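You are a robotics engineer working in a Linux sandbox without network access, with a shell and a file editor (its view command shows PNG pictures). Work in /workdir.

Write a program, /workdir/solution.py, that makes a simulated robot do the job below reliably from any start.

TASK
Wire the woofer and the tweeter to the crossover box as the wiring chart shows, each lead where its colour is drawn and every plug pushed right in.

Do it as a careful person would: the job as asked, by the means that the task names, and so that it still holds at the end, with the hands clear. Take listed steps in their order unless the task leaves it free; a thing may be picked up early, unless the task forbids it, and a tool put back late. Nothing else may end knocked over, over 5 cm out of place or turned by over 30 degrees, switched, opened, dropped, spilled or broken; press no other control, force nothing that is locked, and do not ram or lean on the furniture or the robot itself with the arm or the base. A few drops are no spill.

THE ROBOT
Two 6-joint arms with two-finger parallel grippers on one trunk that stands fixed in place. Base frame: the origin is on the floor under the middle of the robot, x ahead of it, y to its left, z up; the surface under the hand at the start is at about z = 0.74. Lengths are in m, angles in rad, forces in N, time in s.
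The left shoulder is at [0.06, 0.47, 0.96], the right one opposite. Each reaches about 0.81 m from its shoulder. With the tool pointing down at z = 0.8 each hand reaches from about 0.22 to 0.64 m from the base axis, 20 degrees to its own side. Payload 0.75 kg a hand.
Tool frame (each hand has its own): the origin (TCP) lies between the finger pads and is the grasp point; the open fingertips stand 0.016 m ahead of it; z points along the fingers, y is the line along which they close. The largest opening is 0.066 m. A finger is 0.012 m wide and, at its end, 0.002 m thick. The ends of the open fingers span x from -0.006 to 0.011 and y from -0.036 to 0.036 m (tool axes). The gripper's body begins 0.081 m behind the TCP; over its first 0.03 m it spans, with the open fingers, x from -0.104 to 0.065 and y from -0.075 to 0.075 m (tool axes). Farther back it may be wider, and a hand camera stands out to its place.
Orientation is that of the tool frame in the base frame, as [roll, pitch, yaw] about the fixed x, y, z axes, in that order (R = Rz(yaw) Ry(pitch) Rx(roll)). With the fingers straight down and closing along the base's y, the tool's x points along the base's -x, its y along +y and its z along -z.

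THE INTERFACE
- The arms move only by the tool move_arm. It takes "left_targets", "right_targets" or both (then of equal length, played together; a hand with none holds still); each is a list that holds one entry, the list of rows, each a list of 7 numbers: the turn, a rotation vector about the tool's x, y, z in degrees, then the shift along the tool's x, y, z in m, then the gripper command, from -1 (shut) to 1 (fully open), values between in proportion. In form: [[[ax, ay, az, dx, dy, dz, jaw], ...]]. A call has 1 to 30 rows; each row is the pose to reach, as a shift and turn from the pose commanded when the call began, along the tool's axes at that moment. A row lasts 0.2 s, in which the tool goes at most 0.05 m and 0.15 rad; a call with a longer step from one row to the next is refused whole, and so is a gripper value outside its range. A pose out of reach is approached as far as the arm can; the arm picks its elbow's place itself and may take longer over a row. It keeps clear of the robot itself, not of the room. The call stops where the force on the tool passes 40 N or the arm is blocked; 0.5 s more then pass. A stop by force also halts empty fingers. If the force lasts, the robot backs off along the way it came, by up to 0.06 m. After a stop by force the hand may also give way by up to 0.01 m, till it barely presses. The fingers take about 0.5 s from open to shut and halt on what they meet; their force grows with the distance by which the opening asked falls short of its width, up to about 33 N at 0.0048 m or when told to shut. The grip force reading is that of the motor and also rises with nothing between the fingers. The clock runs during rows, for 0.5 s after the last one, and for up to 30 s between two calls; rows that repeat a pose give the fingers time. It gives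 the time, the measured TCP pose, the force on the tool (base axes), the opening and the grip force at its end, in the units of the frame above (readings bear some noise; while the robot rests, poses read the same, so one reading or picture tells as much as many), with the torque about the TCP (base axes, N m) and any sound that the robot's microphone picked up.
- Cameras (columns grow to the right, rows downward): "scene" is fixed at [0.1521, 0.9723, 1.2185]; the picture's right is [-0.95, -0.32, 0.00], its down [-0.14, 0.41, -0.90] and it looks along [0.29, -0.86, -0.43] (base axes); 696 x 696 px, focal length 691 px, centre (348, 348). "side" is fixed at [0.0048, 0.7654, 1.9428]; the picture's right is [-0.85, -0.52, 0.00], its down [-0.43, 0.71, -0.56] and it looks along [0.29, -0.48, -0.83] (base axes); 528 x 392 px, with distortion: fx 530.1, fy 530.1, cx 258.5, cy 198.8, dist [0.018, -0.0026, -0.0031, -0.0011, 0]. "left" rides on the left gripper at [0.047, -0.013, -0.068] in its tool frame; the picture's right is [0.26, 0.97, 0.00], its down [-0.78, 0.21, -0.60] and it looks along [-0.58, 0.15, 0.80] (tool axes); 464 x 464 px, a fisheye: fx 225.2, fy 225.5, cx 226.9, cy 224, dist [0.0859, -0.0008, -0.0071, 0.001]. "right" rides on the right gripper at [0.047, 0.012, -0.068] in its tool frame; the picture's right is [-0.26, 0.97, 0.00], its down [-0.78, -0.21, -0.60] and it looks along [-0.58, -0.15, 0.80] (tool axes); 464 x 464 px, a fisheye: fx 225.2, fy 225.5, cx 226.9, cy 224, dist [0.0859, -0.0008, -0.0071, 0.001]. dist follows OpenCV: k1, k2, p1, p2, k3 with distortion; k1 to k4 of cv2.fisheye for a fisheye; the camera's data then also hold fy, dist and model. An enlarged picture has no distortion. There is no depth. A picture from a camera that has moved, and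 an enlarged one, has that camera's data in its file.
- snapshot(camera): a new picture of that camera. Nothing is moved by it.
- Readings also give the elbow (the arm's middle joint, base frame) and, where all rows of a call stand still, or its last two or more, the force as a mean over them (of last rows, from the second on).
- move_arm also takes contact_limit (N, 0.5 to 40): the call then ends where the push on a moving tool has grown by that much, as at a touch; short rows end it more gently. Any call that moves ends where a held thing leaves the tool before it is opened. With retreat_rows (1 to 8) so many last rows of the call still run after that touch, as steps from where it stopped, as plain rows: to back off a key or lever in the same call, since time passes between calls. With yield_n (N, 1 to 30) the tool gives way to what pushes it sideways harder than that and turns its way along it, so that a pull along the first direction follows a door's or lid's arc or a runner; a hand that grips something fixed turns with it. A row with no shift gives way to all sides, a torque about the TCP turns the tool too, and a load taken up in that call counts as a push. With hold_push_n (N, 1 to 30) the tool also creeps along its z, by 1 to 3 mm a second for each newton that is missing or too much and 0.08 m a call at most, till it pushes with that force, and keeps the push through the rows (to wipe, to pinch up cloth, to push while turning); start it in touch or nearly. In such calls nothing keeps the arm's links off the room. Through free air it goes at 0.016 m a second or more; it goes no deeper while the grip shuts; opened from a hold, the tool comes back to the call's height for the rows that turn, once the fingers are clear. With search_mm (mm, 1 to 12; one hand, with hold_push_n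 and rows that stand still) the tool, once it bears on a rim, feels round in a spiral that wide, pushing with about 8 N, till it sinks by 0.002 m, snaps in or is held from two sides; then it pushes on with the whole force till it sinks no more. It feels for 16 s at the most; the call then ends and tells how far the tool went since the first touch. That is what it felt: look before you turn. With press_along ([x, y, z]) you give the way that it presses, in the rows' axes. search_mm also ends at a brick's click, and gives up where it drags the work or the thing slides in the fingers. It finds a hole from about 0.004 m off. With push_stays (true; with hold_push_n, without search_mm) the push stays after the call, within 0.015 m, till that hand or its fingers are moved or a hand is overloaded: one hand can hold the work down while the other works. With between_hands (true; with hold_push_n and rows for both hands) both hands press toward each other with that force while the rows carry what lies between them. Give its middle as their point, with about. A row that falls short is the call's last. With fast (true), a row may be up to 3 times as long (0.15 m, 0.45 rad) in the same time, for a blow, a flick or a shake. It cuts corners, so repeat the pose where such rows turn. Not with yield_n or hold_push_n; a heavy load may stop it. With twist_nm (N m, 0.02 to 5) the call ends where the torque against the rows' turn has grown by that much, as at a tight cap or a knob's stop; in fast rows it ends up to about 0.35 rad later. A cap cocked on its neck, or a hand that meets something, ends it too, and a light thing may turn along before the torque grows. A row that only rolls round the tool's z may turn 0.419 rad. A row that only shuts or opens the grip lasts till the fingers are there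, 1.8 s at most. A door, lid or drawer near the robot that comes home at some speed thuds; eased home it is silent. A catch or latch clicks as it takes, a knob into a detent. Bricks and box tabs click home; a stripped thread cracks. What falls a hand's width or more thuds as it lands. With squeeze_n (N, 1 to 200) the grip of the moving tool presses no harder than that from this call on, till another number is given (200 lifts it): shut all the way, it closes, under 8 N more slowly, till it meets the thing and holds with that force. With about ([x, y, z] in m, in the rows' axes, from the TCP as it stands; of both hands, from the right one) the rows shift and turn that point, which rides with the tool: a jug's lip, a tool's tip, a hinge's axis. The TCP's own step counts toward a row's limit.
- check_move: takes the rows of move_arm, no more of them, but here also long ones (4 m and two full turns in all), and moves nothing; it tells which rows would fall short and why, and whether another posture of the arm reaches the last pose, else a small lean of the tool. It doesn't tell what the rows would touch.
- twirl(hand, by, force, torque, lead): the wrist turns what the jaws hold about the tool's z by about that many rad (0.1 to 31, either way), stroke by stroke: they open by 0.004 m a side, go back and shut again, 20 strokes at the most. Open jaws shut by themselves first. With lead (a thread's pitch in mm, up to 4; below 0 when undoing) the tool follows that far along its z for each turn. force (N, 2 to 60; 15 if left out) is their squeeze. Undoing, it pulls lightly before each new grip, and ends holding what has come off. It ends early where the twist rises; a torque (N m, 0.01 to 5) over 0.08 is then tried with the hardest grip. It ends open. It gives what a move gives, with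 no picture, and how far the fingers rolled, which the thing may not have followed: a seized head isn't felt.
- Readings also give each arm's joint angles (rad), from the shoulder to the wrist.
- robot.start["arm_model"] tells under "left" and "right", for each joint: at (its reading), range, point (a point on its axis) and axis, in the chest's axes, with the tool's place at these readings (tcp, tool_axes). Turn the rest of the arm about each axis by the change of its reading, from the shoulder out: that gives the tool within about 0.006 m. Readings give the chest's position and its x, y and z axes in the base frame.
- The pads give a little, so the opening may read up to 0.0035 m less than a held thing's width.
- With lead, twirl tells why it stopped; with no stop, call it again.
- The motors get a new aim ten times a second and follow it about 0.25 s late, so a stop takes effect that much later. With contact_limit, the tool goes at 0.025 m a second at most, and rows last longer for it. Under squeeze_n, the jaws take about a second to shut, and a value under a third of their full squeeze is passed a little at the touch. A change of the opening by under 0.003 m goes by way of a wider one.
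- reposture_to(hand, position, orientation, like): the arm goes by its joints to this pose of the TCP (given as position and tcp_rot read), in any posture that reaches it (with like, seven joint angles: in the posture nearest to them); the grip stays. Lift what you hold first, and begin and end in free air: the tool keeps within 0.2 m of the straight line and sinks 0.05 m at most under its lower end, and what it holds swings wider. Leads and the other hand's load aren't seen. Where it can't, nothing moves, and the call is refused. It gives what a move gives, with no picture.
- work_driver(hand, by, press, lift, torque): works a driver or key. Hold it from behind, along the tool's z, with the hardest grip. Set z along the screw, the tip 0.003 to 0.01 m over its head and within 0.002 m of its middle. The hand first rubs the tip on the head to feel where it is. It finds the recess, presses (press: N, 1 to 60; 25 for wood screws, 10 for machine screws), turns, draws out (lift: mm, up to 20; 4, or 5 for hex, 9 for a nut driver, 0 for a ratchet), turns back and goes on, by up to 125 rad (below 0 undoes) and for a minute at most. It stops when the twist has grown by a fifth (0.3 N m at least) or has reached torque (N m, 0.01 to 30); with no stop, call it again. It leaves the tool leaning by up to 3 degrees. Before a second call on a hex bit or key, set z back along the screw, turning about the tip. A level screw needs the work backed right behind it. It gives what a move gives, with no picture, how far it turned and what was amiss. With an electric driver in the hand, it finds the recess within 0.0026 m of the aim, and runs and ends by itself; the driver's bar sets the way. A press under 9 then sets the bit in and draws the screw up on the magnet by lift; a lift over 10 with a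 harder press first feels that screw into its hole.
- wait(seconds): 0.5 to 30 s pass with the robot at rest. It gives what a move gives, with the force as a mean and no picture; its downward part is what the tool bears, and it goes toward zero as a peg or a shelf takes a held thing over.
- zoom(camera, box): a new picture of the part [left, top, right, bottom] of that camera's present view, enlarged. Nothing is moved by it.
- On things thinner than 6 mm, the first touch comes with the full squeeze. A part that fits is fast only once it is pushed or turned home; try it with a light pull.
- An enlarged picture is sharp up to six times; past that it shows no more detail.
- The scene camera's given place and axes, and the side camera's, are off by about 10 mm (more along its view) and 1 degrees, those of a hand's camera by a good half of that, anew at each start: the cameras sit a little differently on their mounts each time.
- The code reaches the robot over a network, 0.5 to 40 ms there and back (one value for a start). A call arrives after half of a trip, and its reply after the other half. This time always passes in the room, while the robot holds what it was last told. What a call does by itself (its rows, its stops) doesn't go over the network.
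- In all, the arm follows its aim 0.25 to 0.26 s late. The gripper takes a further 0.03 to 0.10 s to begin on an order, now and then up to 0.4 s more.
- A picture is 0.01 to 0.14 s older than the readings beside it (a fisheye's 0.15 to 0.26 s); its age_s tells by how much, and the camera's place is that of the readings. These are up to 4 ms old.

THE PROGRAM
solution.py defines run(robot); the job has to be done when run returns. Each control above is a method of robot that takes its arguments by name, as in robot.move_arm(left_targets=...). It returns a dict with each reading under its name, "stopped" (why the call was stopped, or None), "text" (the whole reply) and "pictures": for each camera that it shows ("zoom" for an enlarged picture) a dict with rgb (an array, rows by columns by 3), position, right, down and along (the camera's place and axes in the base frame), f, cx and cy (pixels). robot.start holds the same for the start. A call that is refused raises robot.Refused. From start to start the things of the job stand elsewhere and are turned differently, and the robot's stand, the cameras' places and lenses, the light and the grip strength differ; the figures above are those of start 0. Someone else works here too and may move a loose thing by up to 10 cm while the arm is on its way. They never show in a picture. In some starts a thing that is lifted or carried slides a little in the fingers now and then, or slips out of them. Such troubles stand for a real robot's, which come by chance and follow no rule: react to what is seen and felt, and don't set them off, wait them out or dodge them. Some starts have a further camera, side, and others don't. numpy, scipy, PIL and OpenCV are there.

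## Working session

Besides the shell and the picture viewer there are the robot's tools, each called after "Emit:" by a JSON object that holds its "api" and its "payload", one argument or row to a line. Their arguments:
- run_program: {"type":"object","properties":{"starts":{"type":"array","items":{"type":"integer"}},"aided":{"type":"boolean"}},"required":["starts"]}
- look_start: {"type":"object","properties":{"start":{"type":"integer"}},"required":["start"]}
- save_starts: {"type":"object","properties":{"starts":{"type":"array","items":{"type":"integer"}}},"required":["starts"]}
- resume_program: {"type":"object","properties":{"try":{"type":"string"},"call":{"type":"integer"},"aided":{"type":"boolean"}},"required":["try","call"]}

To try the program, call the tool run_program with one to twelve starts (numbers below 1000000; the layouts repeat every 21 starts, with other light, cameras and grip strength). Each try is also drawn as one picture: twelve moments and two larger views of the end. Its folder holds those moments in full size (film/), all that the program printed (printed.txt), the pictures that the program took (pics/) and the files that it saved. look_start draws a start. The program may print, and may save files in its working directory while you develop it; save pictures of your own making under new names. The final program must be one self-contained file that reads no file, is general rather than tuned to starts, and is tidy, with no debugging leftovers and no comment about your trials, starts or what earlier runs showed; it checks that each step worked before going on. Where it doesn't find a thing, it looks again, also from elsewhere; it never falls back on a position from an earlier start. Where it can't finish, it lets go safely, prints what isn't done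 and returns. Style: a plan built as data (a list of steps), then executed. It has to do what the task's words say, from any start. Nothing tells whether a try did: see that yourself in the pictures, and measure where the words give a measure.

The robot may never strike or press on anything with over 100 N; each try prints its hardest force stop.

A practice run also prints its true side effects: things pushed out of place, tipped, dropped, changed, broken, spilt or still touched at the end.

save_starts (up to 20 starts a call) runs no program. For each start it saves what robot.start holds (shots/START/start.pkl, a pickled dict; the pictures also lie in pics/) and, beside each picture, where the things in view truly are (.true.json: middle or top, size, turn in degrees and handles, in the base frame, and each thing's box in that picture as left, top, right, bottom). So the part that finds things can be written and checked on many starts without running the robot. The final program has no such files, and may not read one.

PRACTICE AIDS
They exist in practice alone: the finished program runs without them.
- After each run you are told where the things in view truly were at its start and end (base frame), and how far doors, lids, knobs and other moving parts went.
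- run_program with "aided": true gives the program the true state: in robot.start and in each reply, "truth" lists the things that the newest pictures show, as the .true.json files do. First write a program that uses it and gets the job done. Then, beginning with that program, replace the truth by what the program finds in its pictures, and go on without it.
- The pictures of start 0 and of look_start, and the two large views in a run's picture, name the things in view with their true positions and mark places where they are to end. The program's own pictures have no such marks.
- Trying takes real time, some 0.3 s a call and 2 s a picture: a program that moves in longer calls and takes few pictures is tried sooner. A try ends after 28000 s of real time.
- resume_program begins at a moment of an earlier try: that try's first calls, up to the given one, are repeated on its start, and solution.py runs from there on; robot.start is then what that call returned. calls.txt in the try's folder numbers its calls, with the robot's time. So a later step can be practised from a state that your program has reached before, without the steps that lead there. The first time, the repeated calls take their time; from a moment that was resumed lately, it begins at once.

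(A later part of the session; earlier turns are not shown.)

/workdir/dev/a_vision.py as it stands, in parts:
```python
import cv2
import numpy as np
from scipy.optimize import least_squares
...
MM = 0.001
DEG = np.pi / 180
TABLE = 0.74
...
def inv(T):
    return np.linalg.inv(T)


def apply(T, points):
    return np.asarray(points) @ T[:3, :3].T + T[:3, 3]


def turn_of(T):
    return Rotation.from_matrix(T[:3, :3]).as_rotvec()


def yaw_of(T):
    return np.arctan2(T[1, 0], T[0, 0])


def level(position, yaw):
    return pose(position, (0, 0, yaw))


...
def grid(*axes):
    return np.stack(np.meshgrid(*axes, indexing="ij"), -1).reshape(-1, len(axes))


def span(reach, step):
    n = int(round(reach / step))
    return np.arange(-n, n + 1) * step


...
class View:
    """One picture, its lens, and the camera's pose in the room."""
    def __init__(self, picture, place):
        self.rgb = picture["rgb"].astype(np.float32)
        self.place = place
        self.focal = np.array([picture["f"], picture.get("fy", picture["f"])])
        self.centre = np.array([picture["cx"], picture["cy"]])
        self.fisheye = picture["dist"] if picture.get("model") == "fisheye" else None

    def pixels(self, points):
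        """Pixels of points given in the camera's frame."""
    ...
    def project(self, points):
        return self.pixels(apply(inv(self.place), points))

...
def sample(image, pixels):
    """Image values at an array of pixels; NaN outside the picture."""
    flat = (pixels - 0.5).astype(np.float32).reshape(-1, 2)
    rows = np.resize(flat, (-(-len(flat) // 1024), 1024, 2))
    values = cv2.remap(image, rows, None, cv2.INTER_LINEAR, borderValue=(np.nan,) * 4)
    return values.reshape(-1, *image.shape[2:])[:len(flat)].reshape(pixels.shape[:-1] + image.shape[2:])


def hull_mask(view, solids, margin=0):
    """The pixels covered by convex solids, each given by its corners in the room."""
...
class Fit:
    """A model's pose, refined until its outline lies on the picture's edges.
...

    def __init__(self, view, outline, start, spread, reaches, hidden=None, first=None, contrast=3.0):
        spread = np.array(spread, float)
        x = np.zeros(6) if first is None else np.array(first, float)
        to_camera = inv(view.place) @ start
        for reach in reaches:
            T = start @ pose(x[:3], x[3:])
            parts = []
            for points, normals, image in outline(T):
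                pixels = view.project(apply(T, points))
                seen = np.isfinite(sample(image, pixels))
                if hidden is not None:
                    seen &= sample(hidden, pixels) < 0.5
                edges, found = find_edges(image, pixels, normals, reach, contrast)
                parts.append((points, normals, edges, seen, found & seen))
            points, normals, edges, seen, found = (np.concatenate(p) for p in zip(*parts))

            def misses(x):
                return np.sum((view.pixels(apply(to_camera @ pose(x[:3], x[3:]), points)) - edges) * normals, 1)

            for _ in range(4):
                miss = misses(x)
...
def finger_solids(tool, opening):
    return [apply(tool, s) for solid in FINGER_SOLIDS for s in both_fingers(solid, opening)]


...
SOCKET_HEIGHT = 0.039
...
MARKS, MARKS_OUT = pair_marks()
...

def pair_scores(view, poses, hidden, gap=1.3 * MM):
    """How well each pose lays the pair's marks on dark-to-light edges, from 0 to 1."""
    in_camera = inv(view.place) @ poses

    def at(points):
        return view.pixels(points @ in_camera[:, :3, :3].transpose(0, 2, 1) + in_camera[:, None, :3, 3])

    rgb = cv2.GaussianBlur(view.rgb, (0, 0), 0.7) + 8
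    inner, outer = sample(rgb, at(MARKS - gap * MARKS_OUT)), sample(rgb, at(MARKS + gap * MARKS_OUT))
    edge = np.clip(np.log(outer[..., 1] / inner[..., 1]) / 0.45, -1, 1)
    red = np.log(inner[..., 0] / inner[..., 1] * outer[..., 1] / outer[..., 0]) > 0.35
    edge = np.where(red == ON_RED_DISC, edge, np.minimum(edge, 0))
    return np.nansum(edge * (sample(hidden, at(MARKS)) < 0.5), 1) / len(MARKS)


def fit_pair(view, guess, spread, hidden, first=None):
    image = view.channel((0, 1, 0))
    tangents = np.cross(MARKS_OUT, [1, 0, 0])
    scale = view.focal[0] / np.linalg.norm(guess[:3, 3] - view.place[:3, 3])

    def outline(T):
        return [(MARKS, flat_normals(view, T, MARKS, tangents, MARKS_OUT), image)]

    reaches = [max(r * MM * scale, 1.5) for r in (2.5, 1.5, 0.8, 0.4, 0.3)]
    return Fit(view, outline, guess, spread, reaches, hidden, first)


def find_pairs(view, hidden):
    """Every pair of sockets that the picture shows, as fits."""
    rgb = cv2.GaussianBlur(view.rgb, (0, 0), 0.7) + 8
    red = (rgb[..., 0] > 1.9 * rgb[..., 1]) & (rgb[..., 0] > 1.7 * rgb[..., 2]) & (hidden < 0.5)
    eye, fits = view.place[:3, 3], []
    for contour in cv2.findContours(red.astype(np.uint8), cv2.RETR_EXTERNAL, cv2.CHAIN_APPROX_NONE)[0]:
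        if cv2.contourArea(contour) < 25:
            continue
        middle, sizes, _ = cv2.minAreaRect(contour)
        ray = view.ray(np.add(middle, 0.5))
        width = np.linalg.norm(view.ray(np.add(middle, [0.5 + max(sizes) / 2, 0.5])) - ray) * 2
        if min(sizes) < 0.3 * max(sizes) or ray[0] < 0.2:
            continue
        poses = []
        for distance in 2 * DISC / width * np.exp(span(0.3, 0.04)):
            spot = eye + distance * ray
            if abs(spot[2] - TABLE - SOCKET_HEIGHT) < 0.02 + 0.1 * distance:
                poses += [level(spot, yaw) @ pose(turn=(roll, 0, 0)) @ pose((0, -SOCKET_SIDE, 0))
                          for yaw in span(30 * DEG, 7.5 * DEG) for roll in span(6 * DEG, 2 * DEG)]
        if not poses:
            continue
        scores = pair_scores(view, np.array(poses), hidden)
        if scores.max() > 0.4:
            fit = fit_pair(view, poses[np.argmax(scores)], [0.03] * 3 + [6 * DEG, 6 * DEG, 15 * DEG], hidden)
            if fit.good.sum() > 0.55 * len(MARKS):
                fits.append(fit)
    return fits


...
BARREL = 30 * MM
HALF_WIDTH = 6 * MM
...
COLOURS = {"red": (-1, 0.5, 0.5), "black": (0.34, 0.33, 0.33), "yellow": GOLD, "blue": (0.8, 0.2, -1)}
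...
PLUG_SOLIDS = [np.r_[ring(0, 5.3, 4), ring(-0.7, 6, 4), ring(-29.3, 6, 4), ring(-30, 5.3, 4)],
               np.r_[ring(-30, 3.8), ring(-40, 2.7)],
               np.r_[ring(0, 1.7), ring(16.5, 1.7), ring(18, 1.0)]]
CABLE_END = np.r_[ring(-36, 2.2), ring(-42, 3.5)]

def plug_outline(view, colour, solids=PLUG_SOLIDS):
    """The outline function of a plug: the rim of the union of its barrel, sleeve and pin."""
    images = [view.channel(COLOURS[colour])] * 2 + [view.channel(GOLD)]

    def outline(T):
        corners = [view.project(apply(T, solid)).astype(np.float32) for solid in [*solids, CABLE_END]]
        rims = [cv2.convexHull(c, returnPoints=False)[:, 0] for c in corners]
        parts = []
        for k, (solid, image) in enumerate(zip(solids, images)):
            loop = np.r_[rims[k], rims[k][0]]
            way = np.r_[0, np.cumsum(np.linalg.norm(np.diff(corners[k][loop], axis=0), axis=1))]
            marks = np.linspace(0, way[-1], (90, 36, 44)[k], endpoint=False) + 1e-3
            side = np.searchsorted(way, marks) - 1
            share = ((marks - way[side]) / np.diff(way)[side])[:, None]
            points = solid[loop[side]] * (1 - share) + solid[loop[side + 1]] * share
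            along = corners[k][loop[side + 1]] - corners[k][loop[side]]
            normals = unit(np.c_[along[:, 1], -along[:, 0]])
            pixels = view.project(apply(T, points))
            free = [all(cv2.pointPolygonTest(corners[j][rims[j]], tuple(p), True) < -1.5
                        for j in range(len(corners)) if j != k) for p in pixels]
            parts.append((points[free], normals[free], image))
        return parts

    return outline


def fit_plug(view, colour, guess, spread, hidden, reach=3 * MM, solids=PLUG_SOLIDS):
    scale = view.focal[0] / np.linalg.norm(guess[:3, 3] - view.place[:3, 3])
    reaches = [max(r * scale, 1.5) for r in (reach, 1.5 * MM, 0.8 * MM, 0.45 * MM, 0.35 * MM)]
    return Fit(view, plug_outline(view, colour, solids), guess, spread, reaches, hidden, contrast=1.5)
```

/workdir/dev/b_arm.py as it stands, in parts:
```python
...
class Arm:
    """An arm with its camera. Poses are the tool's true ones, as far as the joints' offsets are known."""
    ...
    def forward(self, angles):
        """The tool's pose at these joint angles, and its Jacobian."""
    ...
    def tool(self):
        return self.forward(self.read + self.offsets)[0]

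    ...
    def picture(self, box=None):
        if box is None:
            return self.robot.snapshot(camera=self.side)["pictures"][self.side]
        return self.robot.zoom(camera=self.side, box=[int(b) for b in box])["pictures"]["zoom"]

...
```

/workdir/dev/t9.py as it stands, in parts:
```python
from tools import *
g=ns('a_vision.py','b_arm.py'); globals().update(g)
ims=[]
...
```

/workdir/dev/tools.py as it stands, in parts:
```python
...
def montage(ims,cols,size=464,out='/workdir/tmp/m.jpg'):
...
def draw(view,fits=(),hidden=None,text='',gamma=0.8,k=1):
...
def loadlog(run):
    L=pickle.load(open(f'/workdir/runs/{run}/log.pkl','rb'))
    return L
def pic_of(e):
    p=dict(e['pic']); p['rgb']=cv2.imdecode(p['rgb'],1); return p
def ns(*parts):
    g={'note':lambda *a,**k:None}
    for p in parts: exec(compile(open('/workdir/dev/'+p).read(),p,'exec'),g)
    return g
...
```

View /workdir/tmp/m.jpg

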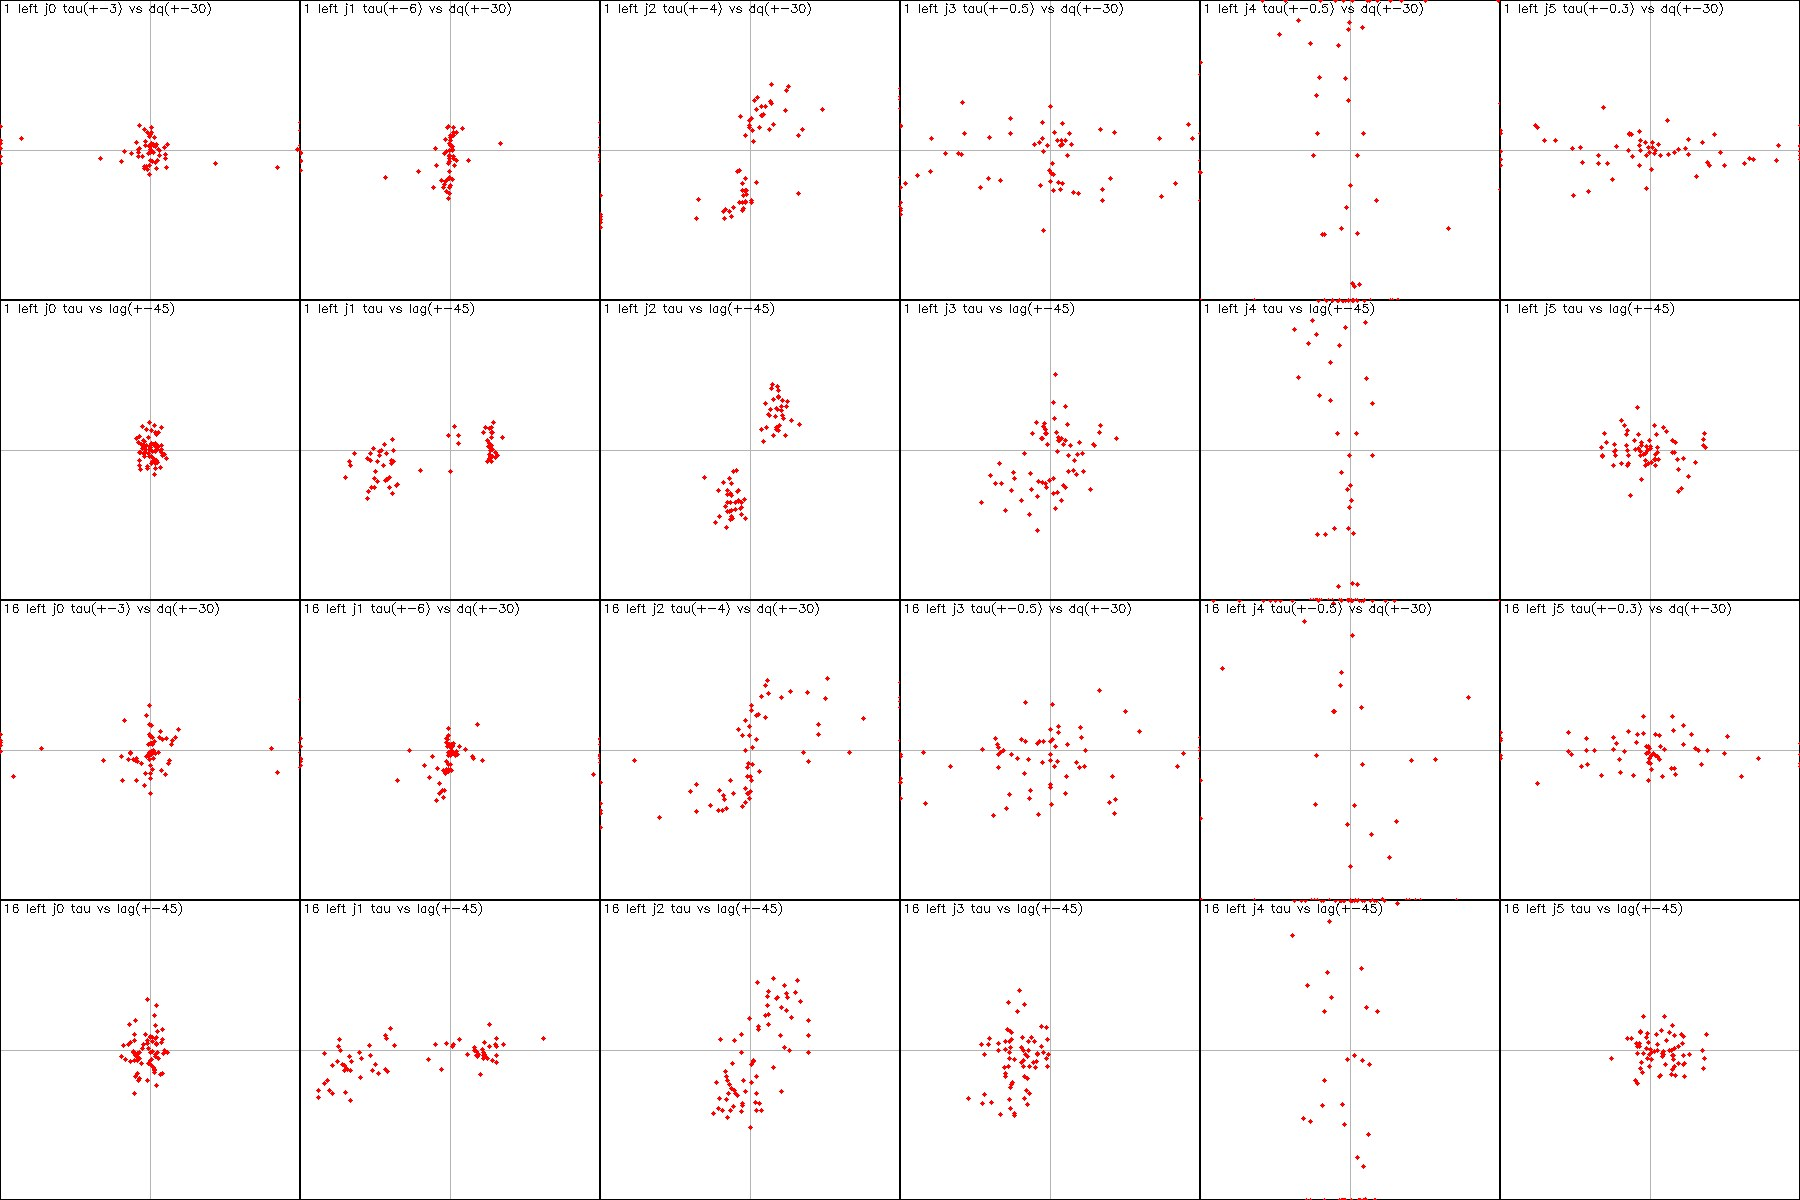

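```bash
cd /workdir/dev; python3 - <<'E'
from tools import *
ims=[]
for i in (1,8):
    L=[e for e in loadlog(f'006_start{i}') if e['kind']=='look']
    l=[e for e in L if e['side']=='left'][:6]; r=[e for e in L if e['side']=='right'][:6]
    ims+=[pic_of(e)['rgb'] for e in (l[0],l[1],l[3],l[4],l[5],r[5],r[3],r[0])]
montage(ims,4)
E
```

```text
(no output)
```

View /workdir/tmp/m.jpg

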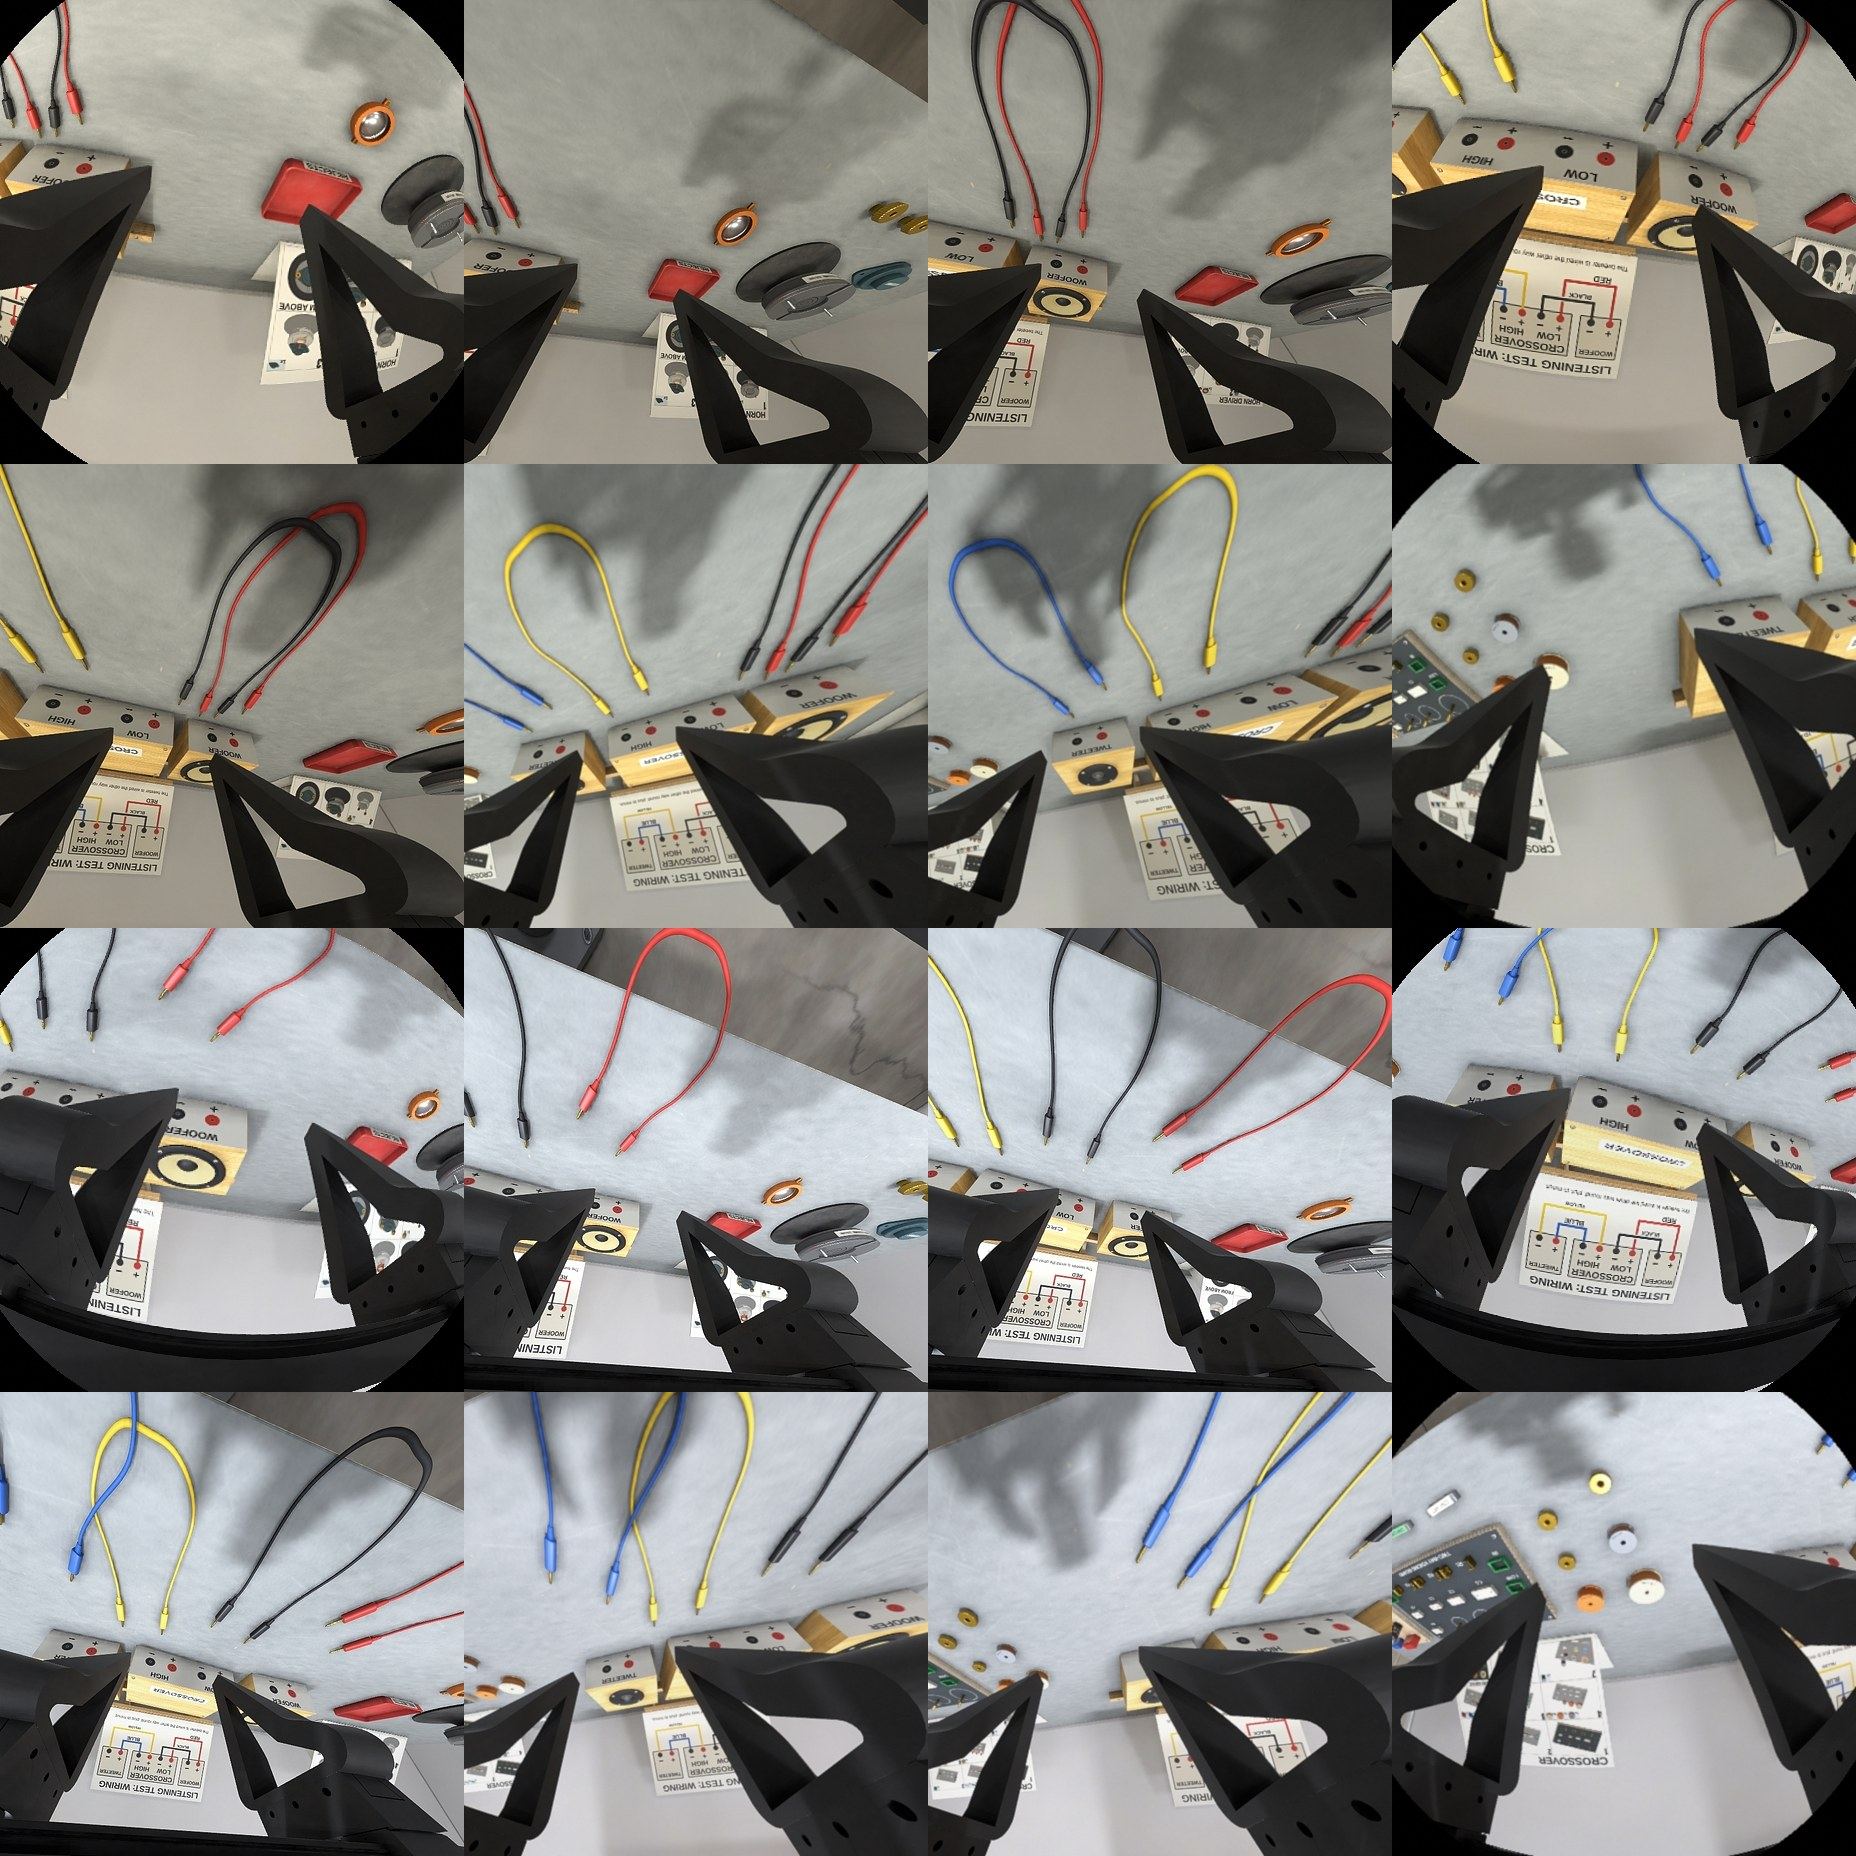

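```bash
cd /workdir/dev; python3 - <<'E'
s=open('a_vision.py').read()
s=s.replace('''        self.fisheye = picture["dist"] if picture.get("model") == "fisheye" else None
''','''        self.fisheye = picture["dist"] if picture.get("model") == "fisheye" else None
        self.hidden = np.zeros(self.rgb.shape[:2], np.float32)
''')
s=s.replace("def __init__(self, view, outline, start, spread, reaches, hidden=None, first=None, contrast=3.0):","def __init__(self, view, outline, start, spread, reaches, first=None, contrast=3.0):")
s=s.replace('''                seen = np.isfinite(sample(image, pixels))
                if hidden is not None:
                    seen &= sample(hidden, pixels) < 0.5
''','''                seen = sample(view.hidden, pixels) < 0.5
''')
s=s.replace("def pair_scores(view, poses, hidden, gap","def pair_scores(view, poses, gap").replace("(sample(hidden, at(MARKS))","(sample(view.hidden, at(MARKS))")
s=s.replace("def fit_pair(view, guess, spread, hidden, first=None)","def fit_pair(view, guess, spread, first=None)").replace("reaches, hidden, first)","reaches, first)")
s=s.replace("def find_pairs(view, hidden)","def find_pairs(view)").replace("& (hidden < 0.5)","& (view.hidden < 0.5)").replace("np.array(poses), hidden)","np.array(poses))").replace("15 * DEG], hidden)","15 * DEG])")
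i=s.index("def fit_plug(")
s=s[:i]+'''def fit_plug(view, colour, guess, spread, first=None, reach=2.5 * MM):
    scale = view.focal[0] / np.linalg.norm(guess[:3, 3] - view.place[:3, 3])
    reaches = [max(r * scale, 1.5) for r in (reach, 1.5 * MM, 0.8 * MM, 0.6 * MM, 0.5 * MM)]
    return Fit(view, plug_outline(view, colour), guess, spread, reaches, first, contrast=1.5)


def tint(rgb, colour, size):
    """How much each pixel looks like a colour, from 0 to 1; black is what is darker than all within size."""
    r, g, b = np.moveaxis(np.nan_to_num(rgb) + 8, -1, 0)
    if colour == "black":
        top = np.maximum(np.maximum(r, g), b)
        around = cv2.morphologyEx(top, cv2.MORPH_CLOSE, np.ones((size, size), np.uint8))
        vivid = 1 - np.minimum(np.minimum(r, g), b) / top
        value = np.minimum(0.66 - top / around, 0.4 - vivid)
    else:
        value = {"red": np.minimum(0.65 - np.maximum(g, b) / r, b / g - 0.6),
                 "yellow": np.minimum(0.73 - b / g, g / r - 0.65), "blue": 0.62 - r / b}[colour]
    return np.clip(0.5 + 4 * value, 0, 1).astype(np.float32)


def best_plug_pose(view, colour, poses, shifts):
    """The score, from 0 to 1, and the pose of the plug's outline that best parts its colour from the rest."""
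    scale = view.focal[0] / np.linalg.norm(poses[0][:3, 3] - view.place[:3, 3])
    body = tint(view.rgb, colour, 2 * int(20 * MM * scale) + 1)
    maps = [body, body, tint(view.rgb, "yellow", 0)]
    outline, best = plug_outline(view, colour), (-1, None)
    for T in poses:
        score = 0
        for (points, normals, _), image, gap in zip(outline(T), maps, (2.0, 1.8, 1.5)):
            pixels = view.project(apply(T, points)[None] + shifts[:, None])
            step = normals * max(gap * MM * scale, 1.0)
            drop = np.nan_to_num(sample(image, pixels - step) - sample(image, pixels + step))
            score += np.sum(drop * (sample(view.hidden, pixels) < 0.5), 1) / 130
        if score.max() > best[0]:
            best = score.max(), pose(shifts[np.argmax(score)]) @ T
    return best


def find_plugs(view, colour, on_bench):
    """The plugs of a colour that lie where on_bench(points) allows, as (score, fit), best first."""
    step, height, eye = 1.5 * MM, TABLE + HALF_WIDTH, view.place[:3, 3]
    reach = span(1.7 * (eye[2] - height), step)
    spots = np.c_[grid(reach, reach) + eye[:2], np.full(len(reach) ** 2, height)]
    pixels = view.project(spots).reshape(len(reach), -1, 2)
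    usable = (sample(view.hidden, pixels) < 0.5) & on_bench(spots).reshape(len(reach), -1)
    mask = (tint(sample(view.rgb, pixels), colour, 25) > 0.5) & usable
    barrels = cv2.morphologyEx(mask.astype(np.uint8), cv2.MORPH_OPEN, cv2.getStructuringElement(cv2.MORPH_ELLIPSE, (7, 7)))
    _, _, stats, middles = cv2.connectedComponentsWithStats(barrels)
    found = []
    for area, middle in zip(stats[1:, 4] * step ** 2, middles[1:]):
        if not 120e-6 < area < 2000e-6:
            continue
        spot = np.r_[eye[:2] + reach[0] + middle[::-1] * step, height]
        poses = [level(spot, yaw) @ pose((BARREL / 2, 0, 0)) for yaw in np.arange(-180, 180, 9) * DEG]
        score, guess = best_plug_pose(view, colour, poses, grid(span(6 * MM, 1.5 * MM), span(6 * MM, 1.5 * MM), [0]))
        if score > 0.3:
            found.append((score, fit_plug(view, colour, guess, [5 * MM, 5 * MM, 2 * MM, 3 * DEG, 2 * DEG, 10 * DEG])))
    return sorted(found, key=lambda f: -f[0])


# ---------------------------------------------------------------- the chart


def read_chart(view, crossover):
    """The colour drawn at each socket from left to right, or None.

    A level line across the chart just under its sockets meets eight strokes, two of each colour.
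    """
    across, up = span(0.24, MM)[::-1], np.arange(0.03, 0.35, MM)
    spots = apply(crossover, np.insert(grid(up, across)[:, ::-1], 0, 0.25, axis=1))
    pixels = view.project(spots).reshape(len(up), len(across), 2)
    rgb, clear = sample(view.rgb, pixels), sample(view.hidden, pixels) < 0.5
    strokes = {colour: (tint(rgb, colour, 15) > 0.5) & clear for colour in COLOURS}
    chromatic = np.any([mask for colour, mask in strokes.items() if colour != "black"], 0)
    strokes["black"] &= cv2.dilate(chromatic.astype(np.uint8), np.ones((5, 7), np.uint8)) == 0
    votes = Counter()
    for row in range(len(up)):
        met = []
        for colour, mask in strokes.items():
            ends = np.flatnonzero(np.diff(np.r_[0, mask[row], 0])).reshape(-1, 2)
            met += [(first, colour) for first, last in ends if 2 <= last - first <= 12]
        order = tuple(colour for _, colour in sorted(met))
        if sorted(order) == sorted(2 * list(COLOURS)):
            votes[order] += 1
    ranked = votes.most_common(2) + [(None, 0)] * 2
    return ranked[0][0] if ranked[0][1] >= max(4, 3 * ranked[1][1]) else None
'''
s=s.replace("import cv2\n","from collections import Counter\n\nimport cv2\n",1)
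s=s.replace("def plug_outline(view, colour, solids=PLUG_SOLIDS):","def plug_outline(view, colour):").replace("[*solids, CABLE_END]","[*PLUG_SOLIDS, CABLE_END]").replace("zip(solids, images)","zip(PLUG_SOLIDS, images)")
open('a_vision.py','w').write(s)
E
cat > c_bench.py <<'E'


# ---------------------------------------------------------------- the boxes


def upright(T):
    """The pose of a pair of sockets, set level and at its known height."""
    return level([*T[:2, 3], TABLE + SOCKET_HEIGHT], yaw_of(T))


def group_sightings(sightings):
    """The sightings in groups of one pair each, from left to right."""
    groups = []
    for sighting in sorted(sightings, key=lambda s: -s.pose[1, 3]):
        if not groups or groups[-1][-1].pose[1, 3] - sighting.pose[1, 3] > 0.055:
            groups.append([])
        groups[-1].append(sighting)
    return groups


class Sighting:
    """A pair of sockets as one arm saw it."""

    def __init__(self, arm, fit):
        self.arm, self.read, self.from_tool = arm, arm.read, inv(arm.tool) @ fit.pose
        floor = np.diag(np.r_[[0.5 * MM] * 3, [0.15 * DEG] * 3] ** 2)
        self.weight = np.linalg.cholesky(np.linalg.inv(fit.covariance + floor)).T

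    @property
    def pose(self):
        return self.arm.forward(self.read + self.arm.offsets)[0] @ self.from_tool


def calibrate(arms, sightings):
    """Sets the joints' offsets so that all sightings agree; gives the pairs from left to right."""
    groups = group_sightings(sightings)

    def unpack(x):
        for arm, offsets in zip(arms, x[:12].reshape(2, 6)):
            arm.offsets = offsets
        return [level([px, py, TABLE + SOCKET_HEIGHT], yaw) for px, py, yaw in x[12:].reshape(-1, 3)]

    def misses(x):
        gaps = [(s, inv(pair) @ s.pose) for pair, group in zip(unpack(x), groups) for s in group]
        return np.concatenate([s.weight @ np.r_[T[:3, 3], turn_of(T)] for s, T in gaps] + [x[:12] / 0.03])

    first = [arm.offsets for arm in arms] + [[*g[0].pose[:2, 3], yaw_of(g[0].pose)] for g in groups]
    return unpack(least_squares(misses, np.concatenate(first), x_scale=0.01, loss="soft_l1", max_nfev=25).x)
E
cat > t10.py <<'E'
from tools import *
import time
g=ns('a_vision.py','b_arm.py','c_bench.py'); globals().update(g)
np.set_printoptions(precision=1)
ims=[]
for i in (1,8,16):
    L=loadlog(f'006_start{i}')
    class R: start=L[0]['start']
    th={t['name']:t for e in L if e['kind']=='look' for t in e['truth']}
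    true=[level([*th[n]['centre'][:2],.779],(th[n]['yaw']+90)*DEG)@pose((-.075,dy,0)) for n,dy in(('woofer test box',0),('crossover box',.065),('crossover box',-.065),('tweeter test box',0))]
    plugs={(t['name'],tuple(t['centre'])):t for e in L if e['kind']=='look' for t in e['truth'] if 'plug' in t['name']}
    A={h:Arm(R,h) for h in('left','right')}; S=[]; looks=[e for e in L if e['kind']=='look']
    def view(e):
        a=A[e['side']]; a.read=e['read']; v=View(pic_of(e),a.tool@e['mount']); v.hidden=hull_mask(v,finger_solids(a.tool,e['opening']),1); return a,v
    survey=[e for h in A for e in [e for e in looks if e['side']==h][:6]]
    for name,use in (('far',survey[::2]),('all',looks)):
        S=[]
        for e in use:
            a,v=view(e); S+=[Sighting(a,f) for f in find_pairs(v)]
        t=time.time(); P=calibrate(list(A.values()),S); print(i,name,len(S),'%.1fs'%(time.time()-t),[a.offsets*1000 for a in A.values()])
        print('   ',[np.r_[(p-q)[:2,3]*1000,(yaw_of(p)-yaw_of(q))/DEG] for p,q in zip(P,true)])
    def on_bench(X):
        ys=[p[1,3] for p in P[::-1]]; return (X[:,0]<np.interp(X[:,1],ys,[p[0,3] for p in P[::-1]])-0.005)
    for k,e in enumerate(survey):
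        a,v=view(e); out=[]; t=time.time(); fs=[]
        for c in COLOURS:
            for sc,f in find_plugs(v,c,on_bench):
                m=apply(f.pose,[-.011,0,0]); tt=min((p for (n,_),p in plugs.items() if n.startswith(c)),key=lambda p:np.linalg.norm(p['centre']-m))
                out.append(f"{c[:3]} {sc:.2f} {f.share:.2f} {(m-tt['centre'])*1000} {yaw_of(f.pose)/DEG-tt['yaw']-90:.0f}"); fs.append(f)
        ch=read_chart(v,(P[1]+P[2])/2)
        print(' ',e['side'],k,'%.1fs'%(time.time()-t),' | '.join(out),ch)
        if k%2==0: ims.append(draw(v,fs))
montage(ims,6,330)
E
python3 t10.py
```

```text
1 far 12 4.1s [array([-10. ,  15.4, -15.6, -24.4,  14.4, -11.5]), array([-18.7,   1.5,  -2.6,  50.9, -21. , -28.1])]
    [array([2.6, 5.2, 1.2]), array([4.8, 4. , 0.9]), array([6.8, 6.4, 0.9]), array([7.1, 4.5, 0.3])]
1 all 41 11.6s [array([  0. ,  14.8, -15.8, -27.5,  14.7,  -8.6]), array([-18.1,  -0.7,   0.5,  54.4, -13.4, -19.8])]
    [array([1.9, 2.1, 0.5]), array([2.4, 0.2, 0.4]), array([3.6, 1.9, 0.2]), array([ 2.7,  1.8, -0.2])]Traceback (most recent call last):
  File "/workdir/dev/t10.py", line 27, in <module>
    for sc,f in find_plugs(v,c,on_bench):
                ~~~~~~~~~~^^^^^^^^^^^^^^
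  File "a_vision.py", line 413, in find_plugs
    score, guess = best_plug_pose(view, colour, poses, grid(span(6 * MM, 1.5 * MM), span(6 * MM, 1.5 * MM), [0]))
                   ~~~~~~~~~~~~~~^^^^^^^^^^^^^^^^^^^^^^^^^^^^^^^^^^^^^^^^^^^^^^^^^^^^^^^^^^^^^^^^^^^^^^^^^^^^^^^^
  File "a_vision.py", line 390, in best_plug_pose
    drop = np.nan_to_num(sample(image, pixels - step) - sample(image, pixels + step))
                         ~~~~~~^^^^^^^^^^^^^^^^^^^^^^
  File "a_vision.py", line 100, in sample
    values = cv2.remap(image, rows, None, cv2.INTER_LINEAR, borderValue=(np.nan,) * 4)
cv2.error: OpenCV(4.12.0) /io/opencv/modules/imgproc/src/imgwarp.cpp:1703: error: (-215:Assertion failed) !_map1.empty() in function 'remap'
```

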